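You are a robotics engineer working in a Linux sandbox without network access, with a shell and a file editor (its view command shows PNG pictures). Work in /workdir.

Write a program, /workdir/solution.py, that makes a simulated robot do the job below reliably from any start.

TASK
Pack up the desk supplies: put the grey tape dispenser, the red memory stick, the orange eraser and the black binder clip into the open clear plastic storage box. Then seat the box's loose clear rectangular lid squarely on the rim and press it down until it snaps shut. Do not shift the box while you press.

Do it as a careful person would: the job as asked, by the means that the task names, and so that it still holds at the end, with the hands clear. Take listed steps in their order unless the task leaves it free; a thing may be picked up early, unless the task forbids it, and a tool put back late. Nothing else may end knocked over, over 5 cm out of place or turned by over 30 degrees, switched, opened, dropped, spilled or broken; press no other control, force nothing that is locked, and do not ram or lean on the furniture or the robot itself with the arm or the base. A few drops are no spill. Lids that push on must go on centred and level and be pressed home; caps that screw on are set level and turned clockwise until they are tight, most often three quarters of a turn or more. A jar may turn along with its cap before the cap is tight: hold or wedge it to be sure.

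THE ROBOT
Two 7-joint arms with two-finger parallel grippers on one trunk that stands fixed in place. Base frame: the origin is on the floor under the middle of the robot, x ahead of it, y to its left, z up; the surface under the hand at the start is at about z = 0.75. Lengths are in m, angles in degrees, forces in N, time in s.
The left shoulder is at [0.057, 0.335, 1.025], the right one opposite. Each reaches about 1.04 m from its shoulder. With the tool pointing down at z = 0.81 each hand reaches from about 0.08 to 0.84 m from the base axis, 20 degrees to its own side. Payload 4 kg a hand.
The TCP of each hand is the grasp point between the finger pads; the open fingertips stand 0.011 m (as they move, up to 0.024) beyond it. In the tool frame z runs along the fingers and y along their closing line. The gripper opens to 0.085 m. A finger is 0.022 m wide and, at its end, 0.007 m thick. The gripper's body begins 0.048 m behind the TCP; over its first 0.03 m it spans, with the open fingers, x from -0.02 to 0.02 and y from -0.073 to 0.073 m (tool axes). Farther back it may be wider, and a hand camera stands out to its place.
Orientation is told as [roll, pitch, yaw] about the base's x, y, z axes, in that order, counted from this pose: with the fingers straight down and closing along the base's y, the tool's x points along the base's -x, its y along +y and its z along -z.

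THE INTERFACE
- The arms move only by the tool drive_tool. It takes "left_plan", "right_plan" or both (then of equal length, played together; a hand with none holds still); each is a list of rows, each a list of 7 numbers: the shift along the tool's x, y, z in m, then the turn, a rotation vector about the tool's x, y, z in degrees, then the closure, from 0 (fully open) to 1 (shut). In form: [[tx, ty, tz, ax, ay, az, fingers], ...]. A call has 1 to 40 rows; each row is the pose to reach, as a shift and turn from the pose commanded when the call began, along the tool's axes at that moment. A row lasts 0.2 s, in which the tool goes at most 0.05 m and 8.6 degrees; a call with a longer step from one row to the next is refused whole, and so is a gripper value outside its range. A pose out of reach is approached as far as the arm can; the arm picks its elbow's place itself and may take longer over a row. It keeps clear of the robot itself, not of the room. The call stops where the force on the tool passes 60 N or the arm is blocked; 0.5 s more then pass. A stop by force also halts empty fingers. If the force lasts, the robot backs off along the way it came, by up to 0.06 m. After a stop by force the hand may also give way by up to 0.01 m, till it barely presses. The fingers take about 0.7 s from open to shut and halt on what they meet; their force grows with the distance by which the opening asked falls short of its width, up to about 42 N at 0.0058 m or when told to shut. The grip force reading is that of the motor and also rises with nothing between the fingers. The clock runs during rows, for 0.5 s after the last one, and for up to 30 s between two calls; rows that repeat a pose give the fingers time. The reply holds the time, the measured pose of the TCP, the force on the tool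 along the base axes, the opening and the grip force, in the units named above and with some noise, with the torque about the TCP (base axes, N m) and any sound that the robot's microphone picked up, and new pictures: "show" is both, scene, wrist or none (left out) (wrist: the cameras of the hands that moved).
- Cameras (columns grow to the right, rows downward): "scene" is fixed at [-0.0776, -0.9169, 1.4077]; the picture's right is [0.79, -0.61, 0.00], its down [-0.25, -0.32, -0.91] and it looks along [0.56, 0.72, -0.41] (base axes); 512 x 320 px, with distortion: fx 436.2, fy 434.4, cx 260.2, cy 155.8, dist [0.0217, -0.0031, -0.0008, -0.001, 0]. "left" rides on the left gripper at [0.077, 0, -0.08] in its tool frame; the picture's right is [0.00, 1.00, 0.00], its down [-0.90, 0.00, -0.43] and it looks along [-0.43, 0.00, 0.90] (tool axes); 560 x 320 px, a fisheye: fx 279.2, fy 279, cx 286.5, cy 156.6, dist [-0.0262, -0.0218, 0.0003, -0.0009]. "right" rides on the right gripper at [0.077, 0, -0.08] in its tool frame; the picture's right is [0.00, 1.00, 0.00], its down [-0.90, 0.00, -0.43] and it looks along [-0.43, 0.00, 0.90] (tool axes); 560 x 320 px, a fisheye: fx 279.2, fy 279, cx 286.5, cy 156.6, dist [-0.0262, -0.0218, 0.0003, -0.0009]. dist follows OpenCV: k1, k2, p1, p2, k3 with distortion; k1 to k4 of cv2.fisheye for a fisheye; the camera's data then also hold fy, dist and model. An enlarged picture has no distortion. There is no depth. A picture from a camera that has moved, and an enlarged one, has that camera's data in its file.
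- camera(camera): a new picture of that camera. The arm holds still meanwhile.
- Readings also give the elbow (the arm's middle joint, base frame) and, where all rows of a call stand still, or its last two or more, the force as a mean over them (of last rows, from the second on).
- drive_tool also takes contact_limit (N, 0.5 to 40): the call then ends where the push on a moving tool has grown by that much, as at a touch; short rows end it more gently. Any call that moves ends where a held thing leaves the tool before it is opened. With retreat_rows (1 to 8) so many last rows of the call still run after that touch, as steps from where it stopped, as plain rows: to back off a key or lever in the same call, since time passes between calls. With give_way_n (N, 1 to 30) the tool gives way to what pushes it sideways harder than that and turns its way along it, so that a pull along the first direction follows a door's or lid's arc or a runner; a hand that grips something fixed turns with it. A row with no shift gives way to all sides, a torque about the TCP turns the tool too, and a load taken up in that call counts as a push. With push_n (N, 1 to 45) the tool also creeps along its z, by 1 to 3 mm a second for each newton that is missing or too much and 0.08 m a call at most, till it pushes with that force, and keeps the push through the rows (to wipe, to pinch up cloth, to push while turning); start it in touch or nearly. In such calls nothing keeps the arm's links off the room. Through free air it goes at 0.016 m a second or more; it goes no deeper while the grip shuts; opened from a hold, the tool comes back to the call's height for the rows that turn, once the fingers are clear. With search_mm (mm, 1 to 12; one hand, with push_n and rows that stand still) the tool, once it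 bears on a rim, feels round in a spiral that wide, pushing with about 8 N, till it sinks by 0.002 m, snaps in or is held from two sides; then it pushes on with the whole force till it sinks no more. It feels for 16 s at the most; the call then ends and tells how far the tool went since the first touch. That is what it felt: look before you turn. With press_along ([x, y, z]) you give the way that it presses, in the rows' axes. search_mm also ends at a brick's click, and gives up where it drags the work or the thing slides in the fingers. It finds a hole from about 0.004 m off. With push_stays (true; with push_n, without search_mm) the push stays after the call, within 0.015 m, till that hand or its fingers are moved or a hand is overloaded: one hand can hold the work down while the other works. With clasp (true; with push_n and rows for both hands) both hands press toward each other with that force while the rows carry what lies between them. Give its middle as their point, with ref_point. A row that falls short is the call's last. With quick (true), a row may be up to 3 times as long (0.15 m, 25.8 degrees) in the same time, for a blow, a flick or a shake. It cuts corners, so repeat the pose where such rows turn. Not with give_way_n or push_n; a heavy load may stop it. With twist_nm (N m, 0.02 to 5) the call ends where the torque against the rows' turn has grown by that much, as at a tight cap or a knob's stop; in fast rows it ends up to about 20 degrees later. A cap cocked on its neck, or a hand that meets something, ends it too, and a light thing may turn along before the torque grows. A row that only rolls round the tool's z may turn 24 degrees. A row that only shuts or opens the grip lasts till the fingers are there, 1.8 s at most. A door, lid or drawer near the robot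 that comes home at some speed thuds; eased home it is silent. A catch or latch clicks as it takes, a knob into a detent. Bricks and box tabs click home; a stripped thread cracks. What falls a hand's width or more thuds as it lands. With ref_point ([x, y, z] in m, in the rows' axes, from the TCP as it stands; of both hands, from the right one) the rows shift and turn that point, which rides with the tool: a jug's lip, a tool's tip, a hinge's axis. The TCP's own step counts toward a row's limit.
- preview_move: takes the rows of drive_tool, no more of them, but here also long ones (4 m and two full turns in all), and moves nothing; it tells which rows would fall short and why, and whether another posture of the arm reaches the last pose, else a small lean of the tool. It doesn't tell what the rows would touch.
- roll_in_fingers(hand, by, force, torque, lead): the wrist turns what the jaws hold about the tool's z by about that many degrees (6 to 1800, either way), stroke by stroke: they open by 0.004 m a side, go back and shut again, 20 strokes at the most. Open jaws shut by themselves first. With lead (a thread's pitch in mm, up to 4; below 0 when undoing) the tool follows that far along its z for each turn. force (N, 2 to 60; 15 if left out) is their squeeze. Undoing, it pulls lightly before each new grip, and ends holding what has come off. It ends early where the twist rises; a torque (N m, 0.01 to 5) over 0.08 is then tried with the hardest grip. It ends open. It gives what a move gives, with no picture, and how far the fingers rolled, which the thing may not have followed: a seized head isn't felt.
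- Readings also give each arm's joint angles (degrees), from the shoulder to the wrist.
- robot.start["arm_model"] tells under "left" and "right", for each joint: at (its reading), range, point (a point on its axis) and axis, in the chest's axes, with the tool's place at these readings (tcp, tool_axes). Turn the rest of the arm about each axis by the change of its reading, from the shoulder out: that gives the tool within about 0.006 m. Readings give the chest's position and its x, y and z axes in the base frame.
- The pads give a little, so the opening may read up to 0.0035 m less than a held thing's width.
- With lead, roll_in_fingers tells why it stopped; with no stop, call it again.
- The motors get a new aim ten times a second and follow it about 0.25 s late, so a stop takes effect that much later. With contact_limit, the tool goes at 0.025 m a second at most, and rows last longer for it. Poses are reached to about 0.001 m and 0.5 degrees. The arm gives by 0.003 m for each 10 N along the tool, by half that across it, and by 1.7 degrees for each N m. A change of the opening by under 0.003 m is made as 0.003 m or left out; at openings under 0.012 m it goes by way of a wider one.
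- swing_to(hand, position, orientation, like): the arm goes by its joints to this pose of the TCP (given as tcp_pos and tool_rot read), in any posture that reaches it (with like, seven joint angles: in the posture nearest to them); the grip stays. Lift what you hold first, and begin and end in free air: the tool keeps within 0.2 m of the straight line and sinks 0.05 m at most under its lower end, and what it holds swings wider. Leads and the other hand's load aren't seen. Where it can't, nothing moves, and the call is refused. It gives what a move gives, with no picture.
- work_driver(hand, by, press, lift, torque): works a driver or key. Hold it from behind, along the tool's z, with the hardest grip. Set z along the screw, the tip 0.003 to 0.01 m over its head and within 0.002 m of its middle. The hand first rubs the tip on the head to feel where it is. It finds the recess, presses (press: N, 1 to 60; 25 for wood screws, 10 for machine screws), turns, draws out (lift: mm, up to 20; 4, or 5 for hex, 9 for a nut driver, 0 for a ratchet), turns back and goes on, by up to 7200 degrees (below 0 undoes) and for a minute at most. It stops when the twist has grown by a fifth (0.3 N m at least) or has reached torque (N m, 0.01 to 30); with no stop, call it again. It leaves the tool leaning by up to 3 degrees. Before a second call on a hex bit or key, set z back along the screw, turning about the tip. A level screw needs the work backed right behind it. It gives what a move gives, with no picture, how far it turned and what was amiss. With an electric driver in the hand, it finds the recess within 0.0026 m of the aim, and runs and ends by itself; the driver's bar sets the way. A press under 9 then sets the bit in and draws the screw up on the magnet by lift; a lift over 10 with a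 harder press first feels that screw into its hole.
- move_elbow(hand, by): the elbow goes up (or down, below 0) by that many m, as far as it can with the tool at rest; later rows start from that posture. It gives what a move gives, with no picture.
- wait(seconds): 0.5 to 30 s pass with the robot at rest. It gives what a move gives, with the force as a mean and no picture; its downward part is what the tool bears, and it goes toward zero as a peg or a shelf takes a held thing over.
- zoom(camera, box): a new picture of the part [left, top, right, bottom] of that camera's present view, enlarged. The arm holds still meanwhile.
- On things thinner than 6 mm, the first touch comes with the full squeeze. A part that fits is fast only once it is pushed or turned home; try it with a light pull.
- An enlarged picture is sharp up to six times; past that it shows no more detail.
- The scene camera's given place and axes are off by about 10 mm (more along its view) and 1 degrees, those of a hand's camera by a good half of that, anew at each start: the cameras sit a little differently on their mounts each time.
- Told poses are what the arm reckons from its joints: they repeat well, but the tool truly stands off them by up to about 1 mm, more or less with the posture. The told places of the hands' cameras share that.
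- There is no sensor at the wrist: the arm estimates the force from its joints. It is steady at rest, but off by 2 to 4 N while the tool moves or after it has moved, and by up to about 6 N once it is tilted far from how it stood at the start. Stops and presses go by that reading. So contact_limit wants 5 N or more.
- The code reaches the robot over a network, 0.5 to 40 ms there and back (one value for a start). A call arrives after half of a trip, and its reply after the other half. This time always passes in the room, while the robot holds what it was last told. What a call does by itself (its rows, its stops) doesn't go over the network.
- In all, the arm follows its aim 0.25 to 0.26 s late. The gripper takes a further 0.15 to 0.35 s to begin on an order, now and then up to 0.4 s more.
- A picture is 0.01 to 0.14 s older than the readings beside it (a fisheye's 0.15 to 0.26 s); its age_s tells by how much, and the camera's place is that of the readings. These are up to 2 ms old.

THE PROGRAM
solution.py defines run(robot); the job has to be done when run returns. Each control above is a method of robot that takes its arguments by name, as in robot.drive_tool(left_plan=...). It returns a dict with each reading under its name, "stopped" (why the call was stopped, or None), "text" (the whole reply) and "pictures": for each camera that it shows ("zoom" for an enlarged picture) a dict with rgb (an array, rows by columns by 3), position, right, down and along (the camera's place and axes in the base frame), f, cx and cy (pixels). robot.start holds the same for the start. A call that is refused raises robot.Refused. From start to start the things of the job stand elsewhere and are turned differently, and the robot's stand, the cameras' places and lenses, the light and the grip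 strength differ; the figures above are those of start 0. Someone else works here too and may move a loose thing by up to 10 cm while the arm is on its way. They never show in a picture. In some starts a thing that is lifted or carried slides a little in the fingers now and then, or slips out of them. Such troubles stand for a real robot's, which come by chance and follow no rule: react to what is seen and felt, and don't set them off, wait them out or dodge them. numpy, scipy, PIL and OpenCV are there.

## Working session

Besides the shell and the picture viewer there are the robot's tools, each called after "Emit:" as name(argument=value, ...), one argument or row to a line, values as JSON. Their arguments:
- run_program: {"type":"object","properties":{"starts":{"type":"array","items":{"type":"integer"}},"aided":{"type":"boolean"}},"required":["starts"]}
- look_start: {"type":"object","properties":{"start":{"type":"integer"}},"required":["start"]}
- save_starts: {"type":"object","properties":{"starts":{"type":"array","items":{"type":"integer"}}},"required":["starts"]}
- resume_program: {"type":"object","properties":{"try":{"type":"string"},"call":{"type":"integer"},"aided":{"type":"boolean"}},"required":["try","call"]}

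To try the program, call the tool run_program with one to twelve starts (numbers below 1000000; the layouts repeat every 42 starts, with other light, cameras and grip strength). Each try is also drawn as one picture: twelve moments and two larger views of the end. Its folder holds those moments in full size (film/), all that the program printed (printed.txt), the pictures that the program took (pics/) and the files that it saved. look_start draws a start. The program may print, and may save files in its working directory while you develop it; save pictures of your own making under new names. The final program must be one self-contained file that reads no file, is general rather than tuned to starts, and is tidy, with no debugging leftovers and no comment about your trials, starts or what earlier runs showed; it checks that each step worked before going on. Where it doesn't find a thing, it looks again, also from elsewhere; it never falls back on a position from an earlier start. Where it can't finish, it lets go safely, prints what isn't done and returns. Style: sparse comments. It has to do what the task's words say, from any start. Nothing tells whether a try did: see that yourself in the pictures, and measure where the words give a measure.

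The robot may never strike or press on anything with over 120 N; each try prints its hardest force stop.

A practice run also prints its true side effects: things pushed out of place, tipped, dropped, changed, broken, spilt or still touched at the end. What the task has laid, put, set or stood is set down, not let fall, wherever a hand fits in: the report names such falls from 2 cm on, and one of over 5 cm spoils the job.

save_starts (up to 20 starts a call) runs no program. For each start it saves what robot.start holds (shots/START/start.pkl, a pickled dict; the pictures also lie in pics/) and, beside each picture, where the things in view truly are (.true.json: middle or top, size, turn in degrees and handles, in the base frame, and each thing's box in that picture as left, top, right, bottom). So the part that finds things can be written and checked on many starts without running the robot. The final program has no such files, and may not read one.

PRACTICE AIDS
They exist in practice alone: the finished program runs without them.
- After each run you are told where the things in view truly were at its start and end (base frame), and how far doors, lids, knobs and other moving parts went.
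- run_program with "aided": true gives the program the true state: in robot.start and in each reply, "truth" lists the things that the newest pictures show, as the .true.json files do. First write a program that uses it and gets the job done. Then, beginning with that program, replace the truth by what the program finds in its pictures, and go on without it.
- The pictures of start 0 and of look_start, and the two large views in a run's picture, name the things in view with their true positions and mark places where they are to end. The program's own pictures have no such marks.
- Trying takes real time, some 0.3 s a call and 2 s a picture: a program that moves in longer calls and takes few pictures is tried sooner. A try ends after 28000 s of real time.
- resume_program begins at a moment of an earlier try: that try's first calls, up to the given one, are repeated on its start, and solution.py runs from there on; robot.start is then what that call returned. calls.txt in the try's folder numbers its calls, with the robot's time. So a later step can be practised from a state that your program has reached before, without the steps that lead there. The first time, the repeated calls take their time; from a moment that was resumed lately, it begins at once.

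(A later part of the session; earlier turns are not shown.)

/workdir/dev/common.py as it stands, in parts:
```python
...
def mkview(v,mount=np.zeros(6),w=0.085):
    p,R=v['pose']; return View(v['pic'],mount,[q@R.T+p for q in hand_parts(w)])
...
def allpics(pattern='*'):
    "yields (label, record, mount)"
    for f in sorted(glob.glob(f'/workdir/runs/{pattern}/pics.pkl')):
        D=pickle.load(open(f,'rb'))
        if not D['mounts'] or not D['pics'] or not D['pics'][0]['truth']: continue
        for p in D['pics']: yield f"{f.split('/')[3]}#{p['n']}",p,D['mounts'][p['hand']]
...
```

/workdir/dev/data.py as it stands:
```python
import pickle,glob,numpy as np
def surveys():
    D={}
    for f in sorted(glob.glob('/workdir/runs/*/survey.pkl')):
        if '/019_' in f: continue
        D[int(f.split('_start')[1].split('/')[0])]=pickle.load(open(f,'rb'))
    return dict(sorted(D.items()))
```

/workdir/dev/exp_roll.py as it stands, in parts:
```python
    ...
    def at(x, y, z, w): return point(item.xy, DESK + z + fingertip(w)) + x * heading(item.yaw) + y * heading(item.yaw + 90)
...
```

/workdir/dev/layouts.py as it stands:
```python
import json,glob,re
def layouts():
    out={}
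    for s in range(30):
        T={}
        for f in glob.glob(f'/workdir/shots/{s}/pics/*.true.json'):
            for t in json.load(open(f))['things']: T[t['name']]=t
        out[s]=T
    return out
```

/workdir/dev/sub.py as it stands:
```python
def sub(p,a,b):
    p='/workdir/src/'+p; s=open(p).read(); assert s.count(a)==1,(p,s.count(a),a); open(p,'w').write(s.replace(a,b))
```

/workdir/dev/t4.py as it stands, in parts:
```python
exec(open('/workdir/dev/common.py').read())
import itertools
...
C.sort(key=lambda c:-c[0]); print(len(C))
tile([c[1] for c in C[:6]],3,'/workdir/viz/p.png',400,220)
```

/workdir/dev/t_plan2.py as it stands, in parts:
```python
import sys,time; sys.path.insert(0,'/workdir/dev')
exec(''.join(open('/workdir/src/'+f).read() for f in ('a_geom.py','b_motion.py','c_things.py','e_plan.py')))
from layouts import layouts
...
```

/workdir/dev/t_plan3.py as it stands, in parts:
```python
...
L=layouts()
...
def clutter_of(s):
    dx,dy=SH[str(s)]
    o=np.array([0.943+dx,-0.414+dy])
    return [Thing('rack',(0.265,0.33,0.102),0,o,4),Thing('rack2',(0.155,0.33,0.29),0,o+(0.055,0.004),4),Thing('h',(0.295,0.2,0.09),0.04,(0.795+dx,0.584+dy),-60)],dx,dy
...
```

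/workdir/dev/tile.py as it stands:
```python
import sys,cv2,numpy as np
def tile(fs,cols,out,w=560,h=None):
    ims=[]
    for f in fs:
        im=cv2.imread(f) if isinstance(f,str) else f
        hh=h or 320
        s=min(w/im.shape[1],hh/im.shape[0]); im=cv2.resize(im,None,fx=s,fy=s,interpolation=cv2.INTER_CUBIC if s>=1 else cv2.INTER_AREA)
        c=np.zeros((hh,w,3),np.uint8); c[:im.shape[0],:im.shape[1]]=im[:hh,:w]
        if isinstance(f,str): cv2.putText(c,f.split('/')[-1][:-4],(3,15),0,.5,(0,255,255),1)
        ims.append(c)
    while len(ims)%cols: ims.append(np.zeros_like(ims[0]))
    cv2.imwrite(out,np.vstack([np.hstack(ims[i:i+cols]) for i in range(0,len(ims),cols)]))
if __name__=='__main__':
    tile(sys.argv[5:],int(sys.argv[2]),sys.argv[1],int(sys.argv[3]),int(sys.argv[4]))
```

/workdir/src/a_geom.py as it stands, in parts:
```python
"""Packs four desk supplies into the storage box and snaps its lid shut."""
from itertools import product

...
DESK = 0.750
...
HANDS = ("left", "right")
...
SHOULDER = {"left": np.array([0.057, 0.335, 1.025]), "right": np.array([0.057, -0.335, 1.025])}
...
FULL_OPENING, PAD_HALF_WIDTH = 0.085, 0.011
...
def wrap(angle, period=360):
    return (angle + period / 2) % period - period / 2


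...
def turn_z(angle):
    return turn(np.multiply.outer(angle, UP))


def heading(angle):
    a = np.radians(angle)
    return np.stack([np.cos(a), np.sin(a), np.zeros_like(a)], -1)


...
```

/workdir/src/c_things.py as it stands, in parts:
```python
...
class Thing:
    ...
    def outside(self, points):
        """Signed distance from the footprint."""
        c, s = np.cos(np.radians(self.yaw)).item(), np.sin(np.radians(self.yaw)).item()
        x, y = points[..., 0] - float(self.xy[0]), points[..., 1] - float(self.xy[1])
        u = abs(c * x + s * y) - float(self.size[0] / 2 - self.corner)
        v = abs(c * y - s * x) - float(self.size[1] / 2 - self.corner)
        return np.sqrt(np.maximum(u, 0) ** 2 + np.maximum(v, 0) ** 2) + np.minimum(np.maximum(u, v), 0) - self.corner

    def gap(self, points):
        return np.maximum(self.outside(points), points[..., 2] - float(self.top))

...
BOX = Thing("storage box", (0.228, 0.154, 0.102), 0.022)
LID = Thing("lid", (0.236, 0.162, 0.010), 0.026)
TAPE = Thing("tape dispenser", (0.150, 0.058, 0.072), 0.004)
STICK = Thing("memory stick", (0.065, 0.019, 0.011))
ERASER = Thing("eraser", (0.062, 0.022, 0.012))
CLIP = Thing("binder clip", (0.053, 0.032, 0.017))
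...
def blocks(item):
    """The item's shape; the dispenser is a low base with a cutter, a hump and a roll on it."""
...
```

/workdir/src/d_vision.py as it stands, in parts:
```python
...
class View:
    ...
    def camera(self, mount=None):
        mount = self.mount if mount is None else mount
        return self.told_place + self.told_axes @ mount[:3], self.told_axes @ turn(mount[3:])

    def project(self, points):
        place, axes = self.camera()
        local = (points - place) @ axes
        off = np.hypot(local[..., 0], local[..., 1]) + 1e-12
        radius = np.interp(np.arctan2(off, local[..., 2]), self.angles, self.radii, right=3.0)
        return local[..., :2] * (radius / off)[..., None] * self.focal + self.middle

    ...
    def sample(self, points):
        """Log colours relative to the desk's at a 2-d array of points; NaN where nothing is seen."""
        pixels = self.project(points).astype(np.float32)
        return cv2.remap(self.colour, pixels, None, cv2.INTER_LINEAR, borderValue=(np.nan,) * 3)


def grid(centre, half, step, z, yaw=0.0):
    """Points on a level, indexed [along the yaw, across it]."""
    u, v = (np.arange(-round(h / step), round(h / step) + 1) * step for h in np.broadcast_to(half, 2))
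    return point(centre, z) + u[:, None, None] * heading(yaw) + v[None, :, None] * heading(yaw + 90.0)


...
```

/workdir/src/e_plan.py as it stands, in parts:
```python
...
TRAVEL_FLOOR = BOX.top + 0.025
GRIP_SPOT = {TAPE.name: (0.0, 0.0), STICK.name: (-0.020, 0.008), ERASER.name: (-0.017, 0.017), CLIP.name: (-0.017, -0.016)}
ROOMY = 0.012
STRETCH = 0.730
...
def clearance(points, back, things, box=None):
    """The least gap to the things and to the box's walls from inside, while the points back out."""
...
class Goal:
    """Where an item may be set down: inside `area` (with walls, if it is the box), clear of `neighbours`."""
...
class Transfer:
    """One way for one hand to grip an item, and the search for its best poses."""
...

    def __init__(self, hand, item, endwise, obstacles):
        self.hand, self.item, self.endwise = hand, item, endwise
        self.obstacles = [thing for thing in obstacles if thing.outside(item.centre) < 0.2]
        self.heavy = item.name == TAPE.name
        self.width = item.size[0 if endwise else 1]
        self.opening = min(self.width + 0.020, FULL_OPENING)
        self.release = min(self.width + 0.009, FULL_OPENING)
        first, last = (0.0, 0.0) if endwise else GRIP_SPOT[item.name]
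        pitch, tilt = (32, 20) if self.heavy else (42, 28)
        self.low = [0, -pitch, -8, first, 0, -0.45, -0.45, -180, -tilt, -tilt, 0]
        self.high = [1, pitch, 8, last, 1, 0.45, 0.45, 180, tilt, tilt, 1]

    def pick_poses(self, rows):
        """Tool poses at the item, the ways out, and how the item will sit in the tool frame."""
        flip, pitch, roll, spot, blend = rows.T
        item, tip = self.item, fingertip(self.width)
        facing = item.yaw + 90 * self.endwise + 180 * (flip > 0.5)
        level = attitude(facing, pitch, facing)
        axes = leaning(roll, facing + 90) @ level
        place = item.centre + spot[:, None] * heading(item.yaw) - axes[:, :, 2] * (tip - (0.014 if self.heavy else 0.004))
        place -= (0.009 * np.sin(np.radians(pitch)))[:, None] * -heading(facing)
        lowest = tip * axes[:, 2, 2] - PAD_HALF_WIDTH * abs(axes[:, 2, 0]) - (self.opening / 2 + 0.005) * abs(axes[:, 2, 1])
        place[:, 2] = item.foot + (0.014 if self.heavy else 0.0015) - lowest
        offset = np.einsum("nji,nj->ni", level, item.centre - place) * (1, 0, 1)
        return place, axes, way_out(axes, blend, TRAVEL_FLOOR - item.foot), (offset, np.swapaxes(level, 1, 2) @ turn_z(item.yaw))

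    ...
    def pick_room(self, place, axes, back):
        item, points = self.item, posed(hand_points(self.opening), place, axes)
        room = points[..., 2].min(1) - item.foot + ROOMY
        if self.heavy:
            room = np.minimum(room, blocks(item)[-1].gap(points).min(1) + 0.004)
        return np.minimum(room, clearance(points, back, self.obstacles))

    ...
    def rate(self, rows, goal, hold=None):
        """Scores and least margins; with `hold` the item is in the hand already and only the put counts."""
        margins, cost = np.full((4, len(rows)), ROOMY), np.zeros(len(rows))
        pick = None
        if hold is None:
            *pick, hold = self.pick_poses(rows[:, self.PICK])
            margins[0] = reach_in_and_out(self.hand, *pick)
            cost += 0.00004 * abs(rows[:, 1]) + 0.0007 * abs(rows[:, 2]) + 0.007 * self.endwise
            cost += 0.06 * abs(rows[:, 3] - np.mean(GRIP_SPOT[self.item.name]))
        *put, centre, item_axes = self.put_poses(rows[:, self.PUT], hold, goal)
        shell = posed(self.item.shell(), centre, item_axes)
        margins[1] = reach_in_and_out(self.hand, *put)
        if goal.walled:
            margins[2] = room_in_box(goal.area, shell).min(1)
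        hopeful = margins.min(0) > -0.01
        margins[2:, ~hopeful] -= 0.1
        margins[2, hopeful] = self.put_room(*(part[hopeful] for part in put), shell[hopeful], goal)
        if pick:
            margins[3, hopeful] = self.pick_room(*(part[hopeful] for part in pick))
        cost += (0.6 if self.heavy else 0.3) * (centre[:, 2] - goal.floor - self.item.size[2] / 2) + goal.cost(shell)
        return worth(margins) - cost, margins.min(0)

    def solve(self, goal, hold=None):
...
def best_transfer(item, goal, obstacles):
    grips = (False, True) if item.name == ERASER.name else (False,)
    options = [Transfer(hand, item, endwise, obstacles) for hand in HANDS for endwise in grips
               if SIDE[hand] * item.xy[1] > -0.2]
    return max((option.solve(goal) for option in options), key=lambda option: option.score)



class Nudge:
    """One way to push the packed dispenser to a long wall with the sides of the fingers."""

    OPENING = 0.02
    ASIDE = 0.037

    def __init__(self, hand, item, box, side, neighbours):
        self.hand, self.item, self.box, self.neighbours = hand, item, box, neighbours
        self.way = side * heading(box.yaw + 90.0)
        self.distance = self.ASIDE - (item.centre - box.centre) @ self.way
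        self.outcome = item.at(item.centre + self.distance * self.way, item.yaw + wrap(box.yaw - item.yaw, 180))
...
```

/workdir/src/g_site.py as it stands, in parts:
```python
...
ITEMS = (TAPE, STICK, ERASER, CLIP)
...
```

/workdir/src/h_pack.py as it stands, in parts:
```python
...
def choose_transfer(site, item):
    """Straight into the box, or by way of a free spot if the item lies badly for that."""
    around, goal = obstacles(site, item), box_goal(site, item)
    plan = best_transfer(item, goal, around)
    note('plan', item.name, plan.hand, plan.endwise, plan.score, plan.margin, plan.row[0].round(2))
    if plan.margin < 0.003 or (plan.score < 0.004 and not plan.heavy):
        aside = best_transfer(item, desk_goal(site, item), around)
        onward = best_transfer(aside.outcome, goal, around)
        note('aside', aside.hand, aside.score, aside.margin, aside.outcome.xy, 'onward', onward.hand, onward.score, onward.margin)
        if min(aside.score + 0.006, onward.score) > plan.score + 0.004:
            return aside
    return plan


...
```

```bash
cd /workdir; cp -r src /tmp/src_023; PYTHONPATH=dev python - <<'E'
from sub import sub
s=open('src/e_plan.py').read()
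i=s.index('\n\nclass Nudge')
s=s[:i].rstrip('\n')+'''


class Shift(Transfer):
    """Moving the packed dispenser to a wall by its roll; a hand that holds its body is too wide to get there."""

    def __init__(self, hand, item, box, obstacles):
        super().__init__(hand, item, ROLL_GRIP, obstacles, box)
        yaw = 180 * round(wrap(item.yaw - box.yaw) / 180)
        self.low[7:10], self.high[7:10] = (yaw - 4, -8, -8), (yaw + 4, 8, 8)
'''
open('src/e_plan.py','w').write(s)
sub('e_plan.py','''GRIP_SPOT = {TAPE.name: (0.0, 0.0), STICK.name: (-0.020, 0.008), ERASER.name: (-0.017, 0.017), CLIP.name: (-0.017, -0.016)}
''','''
# The width between the pads, their turn from the item's sides, their places along it and the fingertips' height.
Grip = namedtuple("Grip", "width turn spots height")
GRIPS = {TAPE.name: [Grip(0.058, 0, (0.0, 0.0), 0.014)],
         STICK.name: [Grip(0.019, 0, (-0.020, 0.008), 0.0015)],
         ERASER.name: [Grip(0.022, 0, (-0.017, 0.017), 0.0015), Grip(0.062, 90, (0.0, 0.0), 0.0015)],
         CLIP.name: [Grip(0.032, 0, (-0.017, -0.016), 0.0015)]}
ROLL_GRIP = Grip(0.019, 0, (0.022, 0.036), 0.056)
''')
sub('a_geom.py','from itertools import product','from collections import namedtuple\nfrom itertools import product')
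sub('e_plan.py','''    def __init__(self, hand, item, endwise, obstacles):
        self.hand, self.item, self.endwise = hand, item, endwise
''','''    def __init__(self, hand, item, grip, obstacles, walls=None):
        self.hand, self.item, self.grip, self.walls = hand, item, grip, walls
''')
sub('e_plan.py','''        self.width = item.size[0 if endwise else 1]
        self.opening = min(self.width + 0.020, FULL_OPENING)
        self.release = min(self.width + 0.009, FULL_OPENING)
        first, last = (0.0, 0.0) if endwise else GRIP_SPOT[item.name]
''','''        self.width = grip.width
        self.opening, self.release = self.width + (0.014 if walls else 0.020), self.width + 0.009
        first, last = grip.spots
''')
sub('e_plan.py','item.yaw + 90 * self.endwise +','item.yaw + self.grip.turn +')
sub('e_plan.py','(tip - (0.014 if self.heavy else 0.004))','(tip - min(0.014, 0.4 * (item.size[2] - self.grip.height)))')
sub('e_plan.py','item.foot + (0.014 if self.heavy else 0.0015) - lowest','item.foot + self.grip.height - lowest')
sub('e_plan.py','''        if self.heavy:
            room = np.minimum(room, blocks(item)[-1].gap(points).min(1) + 0.004)
        return np.minimum(room, clearance(points, back, self.obstacles))''','''        if self.heavy and not self.walls:
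            room = np.minimum(room, blocks(item)[-1].gap(points).min(1) + 0.004)
        return np.minimum(room, clearance(points, back, self.obstacles, self.walls))''')
sub('e_plan.py','0.007 * self.endwise','0.007 * (self.grip.turn > 0)')
sub('e_plan.py','np.mean(GRIP_SPOT[self.item.name])','np.mean(self.grip.spots)')
sub('e_plan.py','''    grips = (False, True) if item.name == ERASER.name else (False,)
    options = [Transfer(hand, item, endwise, obstacles) for hand in HANDS for endwise in grips
''','''    options = [Transfer(hand, item, grip, obstacles) for hand in HANDS for grip in GRIPS[item.name]
''')
s=open('src/h_pack.py').read().replace('plan.endwise','plan.grip.turn')
open('src/h_pack.py','w').write(s)
E
cat > dev/t_S.py <<'E'
__name__='x'
exec(open('/workdir/dev/t_plan3.py').read())
def mksite(s):
    T=L[s]
    mk=lambda k:k.at(T[k.name]['centre'],T[k.name]['yaw']+(90 if k is CLIP else 0))
    cl,dx,dy=clutter_of(s)
    site=types.SimpleNamespace(box=mk(BOX),lid=LID.at((0.82+dx,0.22+dy),90),items={k.name:mk(k) for k in ITEMS},clutter=cl,front_edge=0.478+dx)
    site.in_box=lambda it:site.box.outside(it.centre)<0
    return site
def uv(site,it): return ((it.centre-site.box.centre)@turn_z(site.box.yaw))[:2].round(3)*1000
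if len(sys.argv)>1 and sys.argv[0].endswith('t_S.py'):
  for s in eval(sys.argv[1]):
    t0=time.time(); site=mksite(s); box=site.box
    t=choose_transfer(site,site.items[TAPE.name]); it=t.outcome
    txt=f'{s:2d} {box.xy} {box.yaw%180:3.0f} tape {"" if t.goal.walled else "RELAY"} {t.hand[0]} m{t.margin*1e3:.0f} {uv(site,it)} |'
    for side in (1,-1):
        way=side*heading(box.yaw+90.)
        g=Goal(box,site.clutter,lambda sh:-2*((sh.mean(1)-box.centre)@way)-0.5*abs((sh.mean(1)-box.centre)@heading(box.yaw)))
        n=max((Shift(h,it,box,site.clutter).solve(g) for h in HANDS),key=lambda n:n.score)
        txt+=f' {n.hand[0]}{"far " if way@(box.centre-SHOULDER["right"])>0 else "near"} m{n.margin*1e3:.0f} {uv(site,n.outcome)} p{n.row[0,1]:.0f} r{n.row[0,2]:.0f} t{n.row[0,8]:.0f},{n.row[0,9]:.0f}'
    print(txt,f'{time.time()-t0:.0f}s',flush=True)
E
export OMP_NUM_THREADS=1; (python dev/t_S.py 'range(0,6)' > /tmp/a.txt & python dev/t_S.py 'range(6,12)' > /tmp/b.txt; wait); cat /tmp/a.txt /tmp/b.txt
```

```text
 0 [ 0.768 -0.091]  76 tape  r m6 [7. 2.] | rfar  m4 [26. 33.] p28 r0 t1,-5 rnear m4 [ 24. -38.] p16 r-6 t2,-3 1s
 1 [ 0.756 -0.127]   5 tape  r m6 [2. 1.] | rfar  m4 [25. 37.] p14 r0 t-1,3 rnear m4 [ 25. -37.] p12 r0 t2,3 1s
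 2 [ 0.839 -0.005]  53 tape  r m5 [-11.  -6.] | rnear m4 [-23.  37.] p-26 r-0 t-5,1 rfar  m4 [-22. -35.] p32 r-0 t-3,0 1s
 3 [ 0.771 -0.091] 103 tape  r m4 [ -1. -10.] | lnear m3 [-23.  36.] p-32 r-8 t-3,1 lfar  m4 [-20. -31.] p-32 r-8 t-5,-8 1s
 4 [ 0.79 -0.05]  41 tape  r m6 [23.  2.] | rnear m4 [23. 37.] p25 r-3 t2,-7 rfar  m4 [ 22. -38.] p26 r0 t7,-4 1s
 5 [ 0.721 -0.039] 148 tape  r m6 [-14.  -1.] | rnear m4 [24. 37.] p11 r0 t3,0 lfar  m4 [-25. -37.] p22 r-1 t-0,5 1s
 6 [ 0.757 -0.032] 144 tape  r m5 [16. -6.] | lnear m4 [23. 37.] p21 r-1 t-2,-6 lfar  m4 [-20. -38.] p26 r-1 t-6,-4 1s
 7 [ 0.73  -0.109] 157 tape  r m6 [ 8. -0.] | rfar  m4 [-23.  38.] p-13 r-1 t-2,3 rnear m4 [ 25. -37.] p10 r3 t3,1 1s
 8 [ 0.833 -0.086]  86 tape  r m4 [-14. -16.] | rnear m-88 [19. 30.] p32 r-8 t0,-3 rfar  m-88 [-19. -24.] p-32 r8 t0,-8 0s
 9 [ 0.83  -0.099]  24 tape  r m5 [-5. -3.] | rfar  m4 [-21.  36.] p26 r-3 t3,-6 rnear m4 [-22. -35.] p26 r0 t3,-2 1s
10 [ 0.82  -0.133] 178 tape  r m6 [10.  2.] | rfar  m4 [21. 38.] p25 r0 t-3,-7 rnear m4 [ 24. -33.] p25 r-0 t-4,-1 1s
11 [ 0.793 -0.102]  15 tape  r m6 [21.  0.] | rnear m4 [23. 38.] p24 r-1 t4,-6 rfar  m4 [-22. -38.] p17 r-1 t-2,-6 1s
```

```bash
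cd /workdir; cat > dev/t_S2.py <<'E'
import sys
exec(open('/workdir/dev/t_S.py').read())
def smalls(site):
    txt=''
    for k in (STICK,ERASER,CLIP):
        for n in range(3):
            t=choose_transfer(site,site.items[k.name]); site.items[k.name]=t.outcome
            if t.goal.walled: break
            txt+='R'
        txt+=f'{t.hand[0]}{"E" if t.grip.turn else ""}{t.margin*1e3:.0f}/t{np.hypot(*t.row[0,8:10]):.0f} '
    return txt
if sys.argv[0].endswith('t_S2.py'):
  for s in eval(sys.argv[1]):
    t0=time.time(); site=mksite(s); box=site.box
    t=choose_transfer(site,site.items[TAPE.name]); it=t.outcome
    txt=f'{s:2d} {box.xy[0]:.2f} {box.yaw%180:3.0f} {"" if t.goal.walled else "RELAY"}m{t.margin*1e3:.0f} |'
    for side in (1,-1):
        way=side*heading(box.yaw+90.); way*=np.sign(heading(box.yaw+90.)@(box.centre-SHOULDER["right"]))
        end=heading(box.yaw)*np.sign(heading(box.yaw)@(box.centre-SHOULDER["right"]))
        g=Goal(box,site.clutter,lambda sh:-2*((sh.mean(1)-box.centre)@way)+0.5*((sh.mean(1)-box.centre)@end))
        n=max((Shift(h,it,box,site.clutter).solve(g) for h in HANDS),key=lambda n:n.score)
        s2=mksite(s); s2.items[TAPE.name]=n.outcome if n.margin>0 else it
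        txt+=f' {"far " if side>0 else "near"} m{n.margin*1e3:.0f} {uv(site,s2.items[TAPE.name])} '+smalls(s2)+'|'
    print(txt,flush=True)
E
export OMP_NUM_THREADS=1; (python dev/t_S2.py 'range(0,15)' > /tmp/a.txt & python dev/t_S2.py 'range(15,30)' > /tmp/b.txt; wait); cat /tmp/a.txt /tmp/b.txt
```

```text
 0 0.77  76 m6 | far  m4 [26. 36.] r11/t30 r7/t8 l7/t21 | near m4 [ 21. -38.] r10/t28 rE13/t10 l8/t34 |
 1 0.76   5 m6 | far  m4 [-22.  38.] l6/t29 r8/t16 l6/t18 | near m4 [-25. -37.] l7/t31 r8/t5 r7/t37 |
 2 0.84  53 m5 | far  m4 [-27. -34.] Rr4/t29 Rr5/t35 Rr4/t26 | near m4 [-23.  38.] l6/t22 l6/t28 Rl4/t29 |
 3 0.77 103 m4 | far  m4 [-20. -31.] Rr9/t21 r4/t9 r6/t13 | near m-1 [ -1. -10.] Rr-1/t19 rE7/t21 l-3/t30 |
 4 0.79  41 m6 | far  m4 [-24. -38.] r9/t23 r8/t16 l6/t28 | near m4 [-22.  37.] r9/t18 r7/t13 l8/t25 |
 5 0.72 148 m6 | far  m4 [ 24. -38.] l11/t24 l8/t13 l11/t34 | near m4 [24. 38.] l6/t10 r10/t21 l9/t32 |
 6 0.76 144 m5 | far  m4 [ 26. -37.] l11/t29 r8/t22 l10/t27 | near m4 [24. 37.] l10/t27 rE13/t12 l6/t26 |
 7 0.73 157 m6 | far  m4 [-24.  37.] l5/t19 r9/t22 l4/t28 | near m4 [-25. -38.] l6/t14 r9/t20 l9/t30 |
 8 0.83  86 m4 | far  m-88 [-14. -16.] Rr4/t30 rE5/t17 r0/t22 | near m-88 [-14. -16.] Rr4/t30 rE5/t17 r0/t22 |
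 9 0.83  24 m5 | far  m4 [24. 37.] r7/t19 r8/t26 RRr4/t32 | near m4 [ 28. -35.] r11/t30 rE14/t19 l3/t29 |
10 0.82 178 m6 | far  m4 [-25.  37.] r8/t25 Rr8/t17 Rr7/t29 | near m4 [-24. -37.] r10/t28 Rr7/t21 Rr6/t30 |
11 0.79  15 m6 | far  m4 [ 25. -37.] r9/t17 r8/t13 Rr7/t17 | near m4 [25. 37.] r11/t30 r8/t14 l8/t35 |
12 0.76  27 m6 | far  m4 [-23. -38.] l7/t31 r10/t28 l8/t22 | near m4 [-24.  38.] l10/t20 r8/t12 l9/t29 |
13 0.75  93 m5 | far  m4 [-21. -32.] l4/t11 l5/t2 l6/t25 | near m4 [-25.  37.] l9/t20 r7/t15 r8/t17 |
14 0.77 178 m7 | far  m4 [-24.  34.] l6/t26 rE12/t18 r6/t23 | near m4 [-25. -37.] r10/t27 r7/t12 l7/t29 |
15 0.84  68 m5 | far  m4 [25. 32.] Rr4/t12 r5/t23 Rr5/t28 | near m4 [ 25. -35.] Rr7/t24 r5/t9 Rr7/t28 |
16 0.65  87 m6 | far  m4 [-26. -37.] l6/t11 r10/t24 l9/t20 | near m4 [-22.  38.] l8/t19 rE13/t7 l7/t26 |
17 0.57 171 m6 | far  m4 [-27.  37.] l12/t32 r8/t9 l10/t16 | near m4 [-26. -37.] l6/t1 r8/t17 l10/t10 |
18 0.74 155 m6 | far  m4 [ 26. -35.] l11/t32 r7/t4 r11/t30 | near m4 [25. 37.] l10/t28 rE13/t8 r10/t33 |
19 0.80 130 m4 | far  m4 [ 25. -35.] l5/t24 r6/t10 l10/t35 | near m4 [25. 32.] Rr8/t25 rE12/t8 l4/t28 |
20 0.75   2 m6 | far  m4 [-24.  37.] l12/t33 r7/t13 l6/t26 | near m4 [-27. -37.] l12/t30 l8/t13 l11/t21 |
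21 0.59 177 m6 | far  m4 [-25.  38.] r11/t24 r8/t8 l7/t23 | near m4 [-26. -37.] l11/t21 r8/t3 l12/t28 |
22 0.79   6 m6 | far  m4 [ 23. -38.] r6/t15 r9/t25 l6/t28 | near m4 [22. 38.] r6/t10 r12/t33 l9/t37 |
23 0.67  69 m6 | far  m4 [-23. -38.] l6/t9 r8/t2 l8/t27 | near m4 [-23.  38.] l8/t11 r8/t5 l8/t27 |
24 0.78 172 m6 | far  m4 [ 25. -37.] l6/t21 r10/t24 Rl6/t35 | near m4 [24. 37.] l6/t23 r11/t26 l4/t32 |
25 0.78 158 m5 | far  m4 [-24.  37.] Rr9/t29 r7/t21 l6/t31 | near m4 [-21. -38.] Rr10/t30 rE12/t23 l5/t31 |
26 0.73  91 m6 | far  m4 [-25. -33.] l4/t2 r5/t4 l4/t24 | near m4 [-23.  38.] l9/t17 rE12/t4 l6/t27 |
27 0.81 102 m5 | far  m4 [-23. -32.] l3/t22 r4/t15 l5/t32 | near m4 [-24.  38.] l11/t29 r7/t23 l4/t26 |
28 0.71  22 m6 | far  m4 [23. 38.] r11/t17 r8/t7 r11/t21 | near m4 [ 23. -37.] r11/t29 r8/t1 r10/t18 |
29 0.79   5 m6 | far  m4 [ 21. -38.] r10/t24 r8/t19 l4/t27 | near m4 [21. 38.] r6/t17 r10/t26 l7/t32 |
```

```bash
cd /workdir; grep -H "front edge" runs/02[123]*/log.txt; python - <<'E'
exec(open('/workdir/dev/common.py').read())
ims=[]
for r in ('023_start1','023_start4','023_start0','023_start3'):
    P=[(p,m) for l,p,m in allpics(r)]
    G=grid((0.65,0.0),(0.45,0.7),0.002,DESK)
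    acc=np.zeros(G.shape); w=np.zeros(G.shape[:2])
    for p,m in [P[0],P[1],P[6],P[7]]:
        v=mkview(p,m,p['width']); px=v.project(G).astype(np.float32)
        im=cv2.remap(np.array(p['pic']['rgb']),px,None,cv2.INTER_LINEAR)[...,::-1]
        ok=np.isfinite(v.sample(G)[...,0])*1/(0.02+((G-v.camera()[0])[...,:2]**2).sum(-1))**3
        acc+=im*ok[...,None]; w+=ok
    im=(acc/np.maximum(w,1e-9)[...,None]).astype(np.uint8)[::-1,::-1].copy()
    for x in (0.3,0.4,0.5,0.6): cv2.putText(im,str(x),(0,int((1.1-x)/0.002)),0,.4,(0,255,255)); cv2.line(im,(25,int((1.1-x)/0.002)),(60,int((1.1-x)/0.002)),(0,255,255))
    cv2.line(im,(350,430),(350,450),(0,255,255)); cv2.putText(im,r,(100,15),0,.5,(0,255,255))
    ims.append(im)
tile(ims,2,'/workdir/viz/p.png',701,451)
E
```

```text
runs/021_start0/log.txt:#27 t53 front edge 0.4800
runs/022_start0/log.txt:#27 t53 front edge 0.4760
runs/022_start1/log.txt:#27 t53 front edge 0.4120
runs/022_start2/log.txt:#27 t53 front edge 0.4280
runs/023_start0/log.txt:#27 t53 front edge 0.4760
runs/023_start1/log.txt:#27 t53 front edge 0.3920
runs/023_start3/log.txt:#27 t53 front edge 0.4120
runs/023_start4/log.txt:#27 t54 front edge 0.5000
```

View /workdir/viz/p.png

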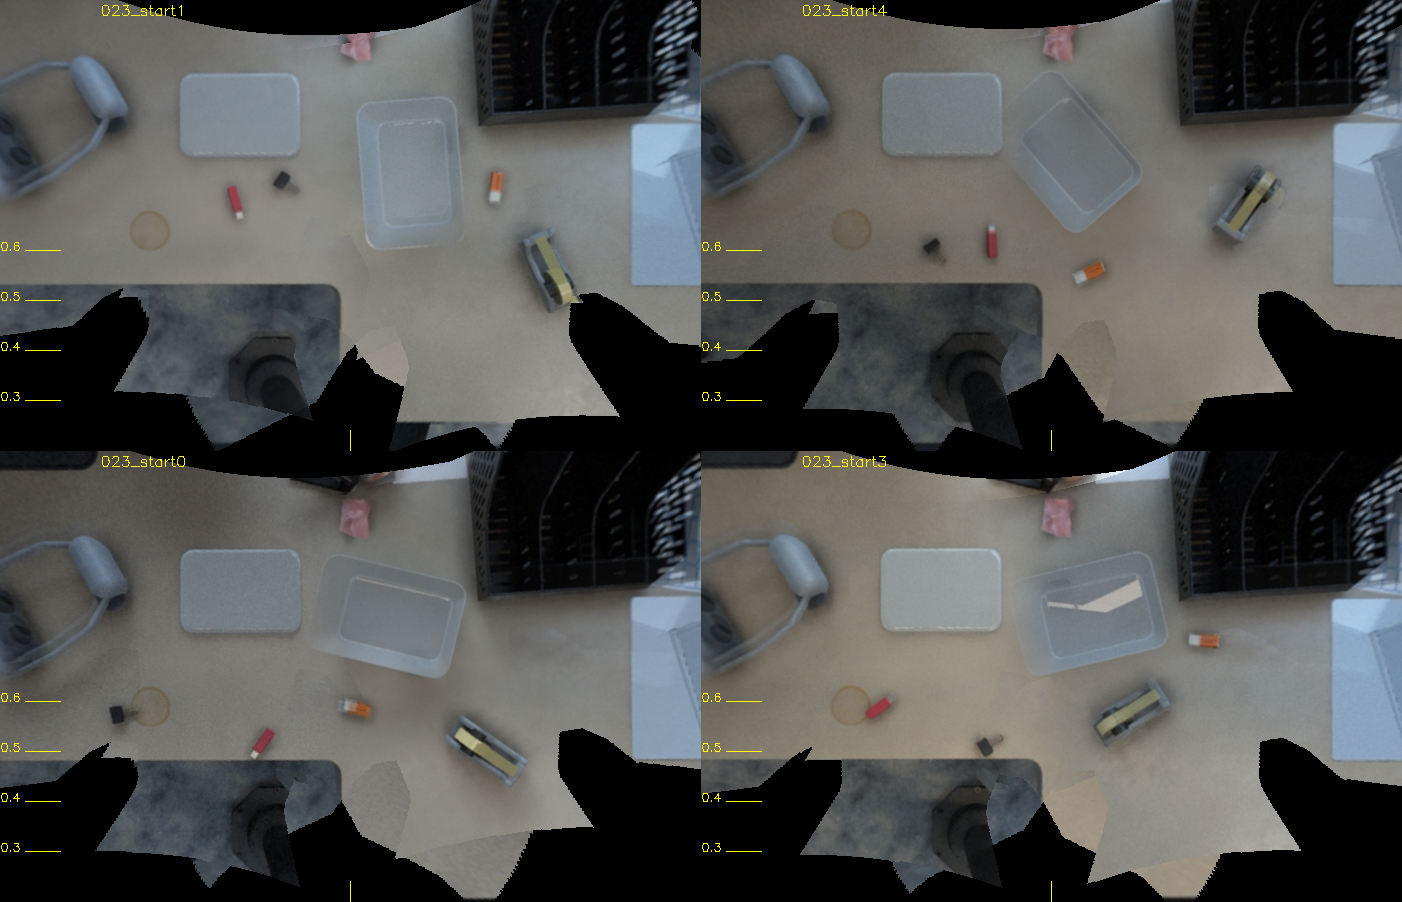

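```bash
cd /workdir; grep -H -B6 -A2 "left the tool\|thud" runs/02[123]*/log.txt | cut -c6-230 | grep -v "023_start4" | head -50
```

```text
022_start0/log.txt-#70 t150 close look eraser <eraser 0.765,-0.028,33 err -0.9,2.3,0.8> 0.1138
022_start0/log.txt-#73 t156 close look memory stick <memory 0.517,0.178,144 err -0.8,-0.6,0.3> 0.0497
022_start0/log.txt-#73 t156 plan memory stick right True 0.0141 0.0117 [0.76 17.1 0.11 0 0.91 0.12 0.3 4.58 22.5 16.4 1]
022_start0/log.txt-#76 t164 pre-grasp <memory 0.516,0.180,145 err -1.6,1.1,0.6> 0.0722
022_start0/log.txt-#79 t172 gripped 0.0652 0.0650 <memory 0.517,0.178,144 err -1.8,0.4,0.3>
022_start0/log.txt-#80 t172    TRUE memory stick [0.321, 0.187, 0.526] -6 tilt 34 [0.504, 0.548]
022_start0/log.txt:#80 t174    SAYS drive_tool heard: thud | stopped in row 7 (right hand): the held thing left the tool; the commanded pose is now the measured one (r [0.495 0.148 0.899] [0.2 -1.2 0.3] [29 46 -34 76 30 49 -1
022_start0/log.txt-#81 t174    TRUE memory stick [0.166, 0.237, 0.005] 5 tilt 0 [0.0, 0.011]
022_start0/log.txt:#81 t178    SAYS drive_tool heard: thud (r [0.729 -0.103 0.911] [1.8 0.5 0.2] [3 62 -28 36 6 79 -29])
022_start0/log.txt-#82 t178 box before put <storag 0.769,-0.090,76 err 1.2,0.8,-0.3> 0.3113 0.0026
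022_start0/log.txt-#83 t183 put 0.0008 0.0000 [0.6 -0.4 2.7] <memory 0.728,-0.053,77 err 562.3,-290.1,72.2>
```

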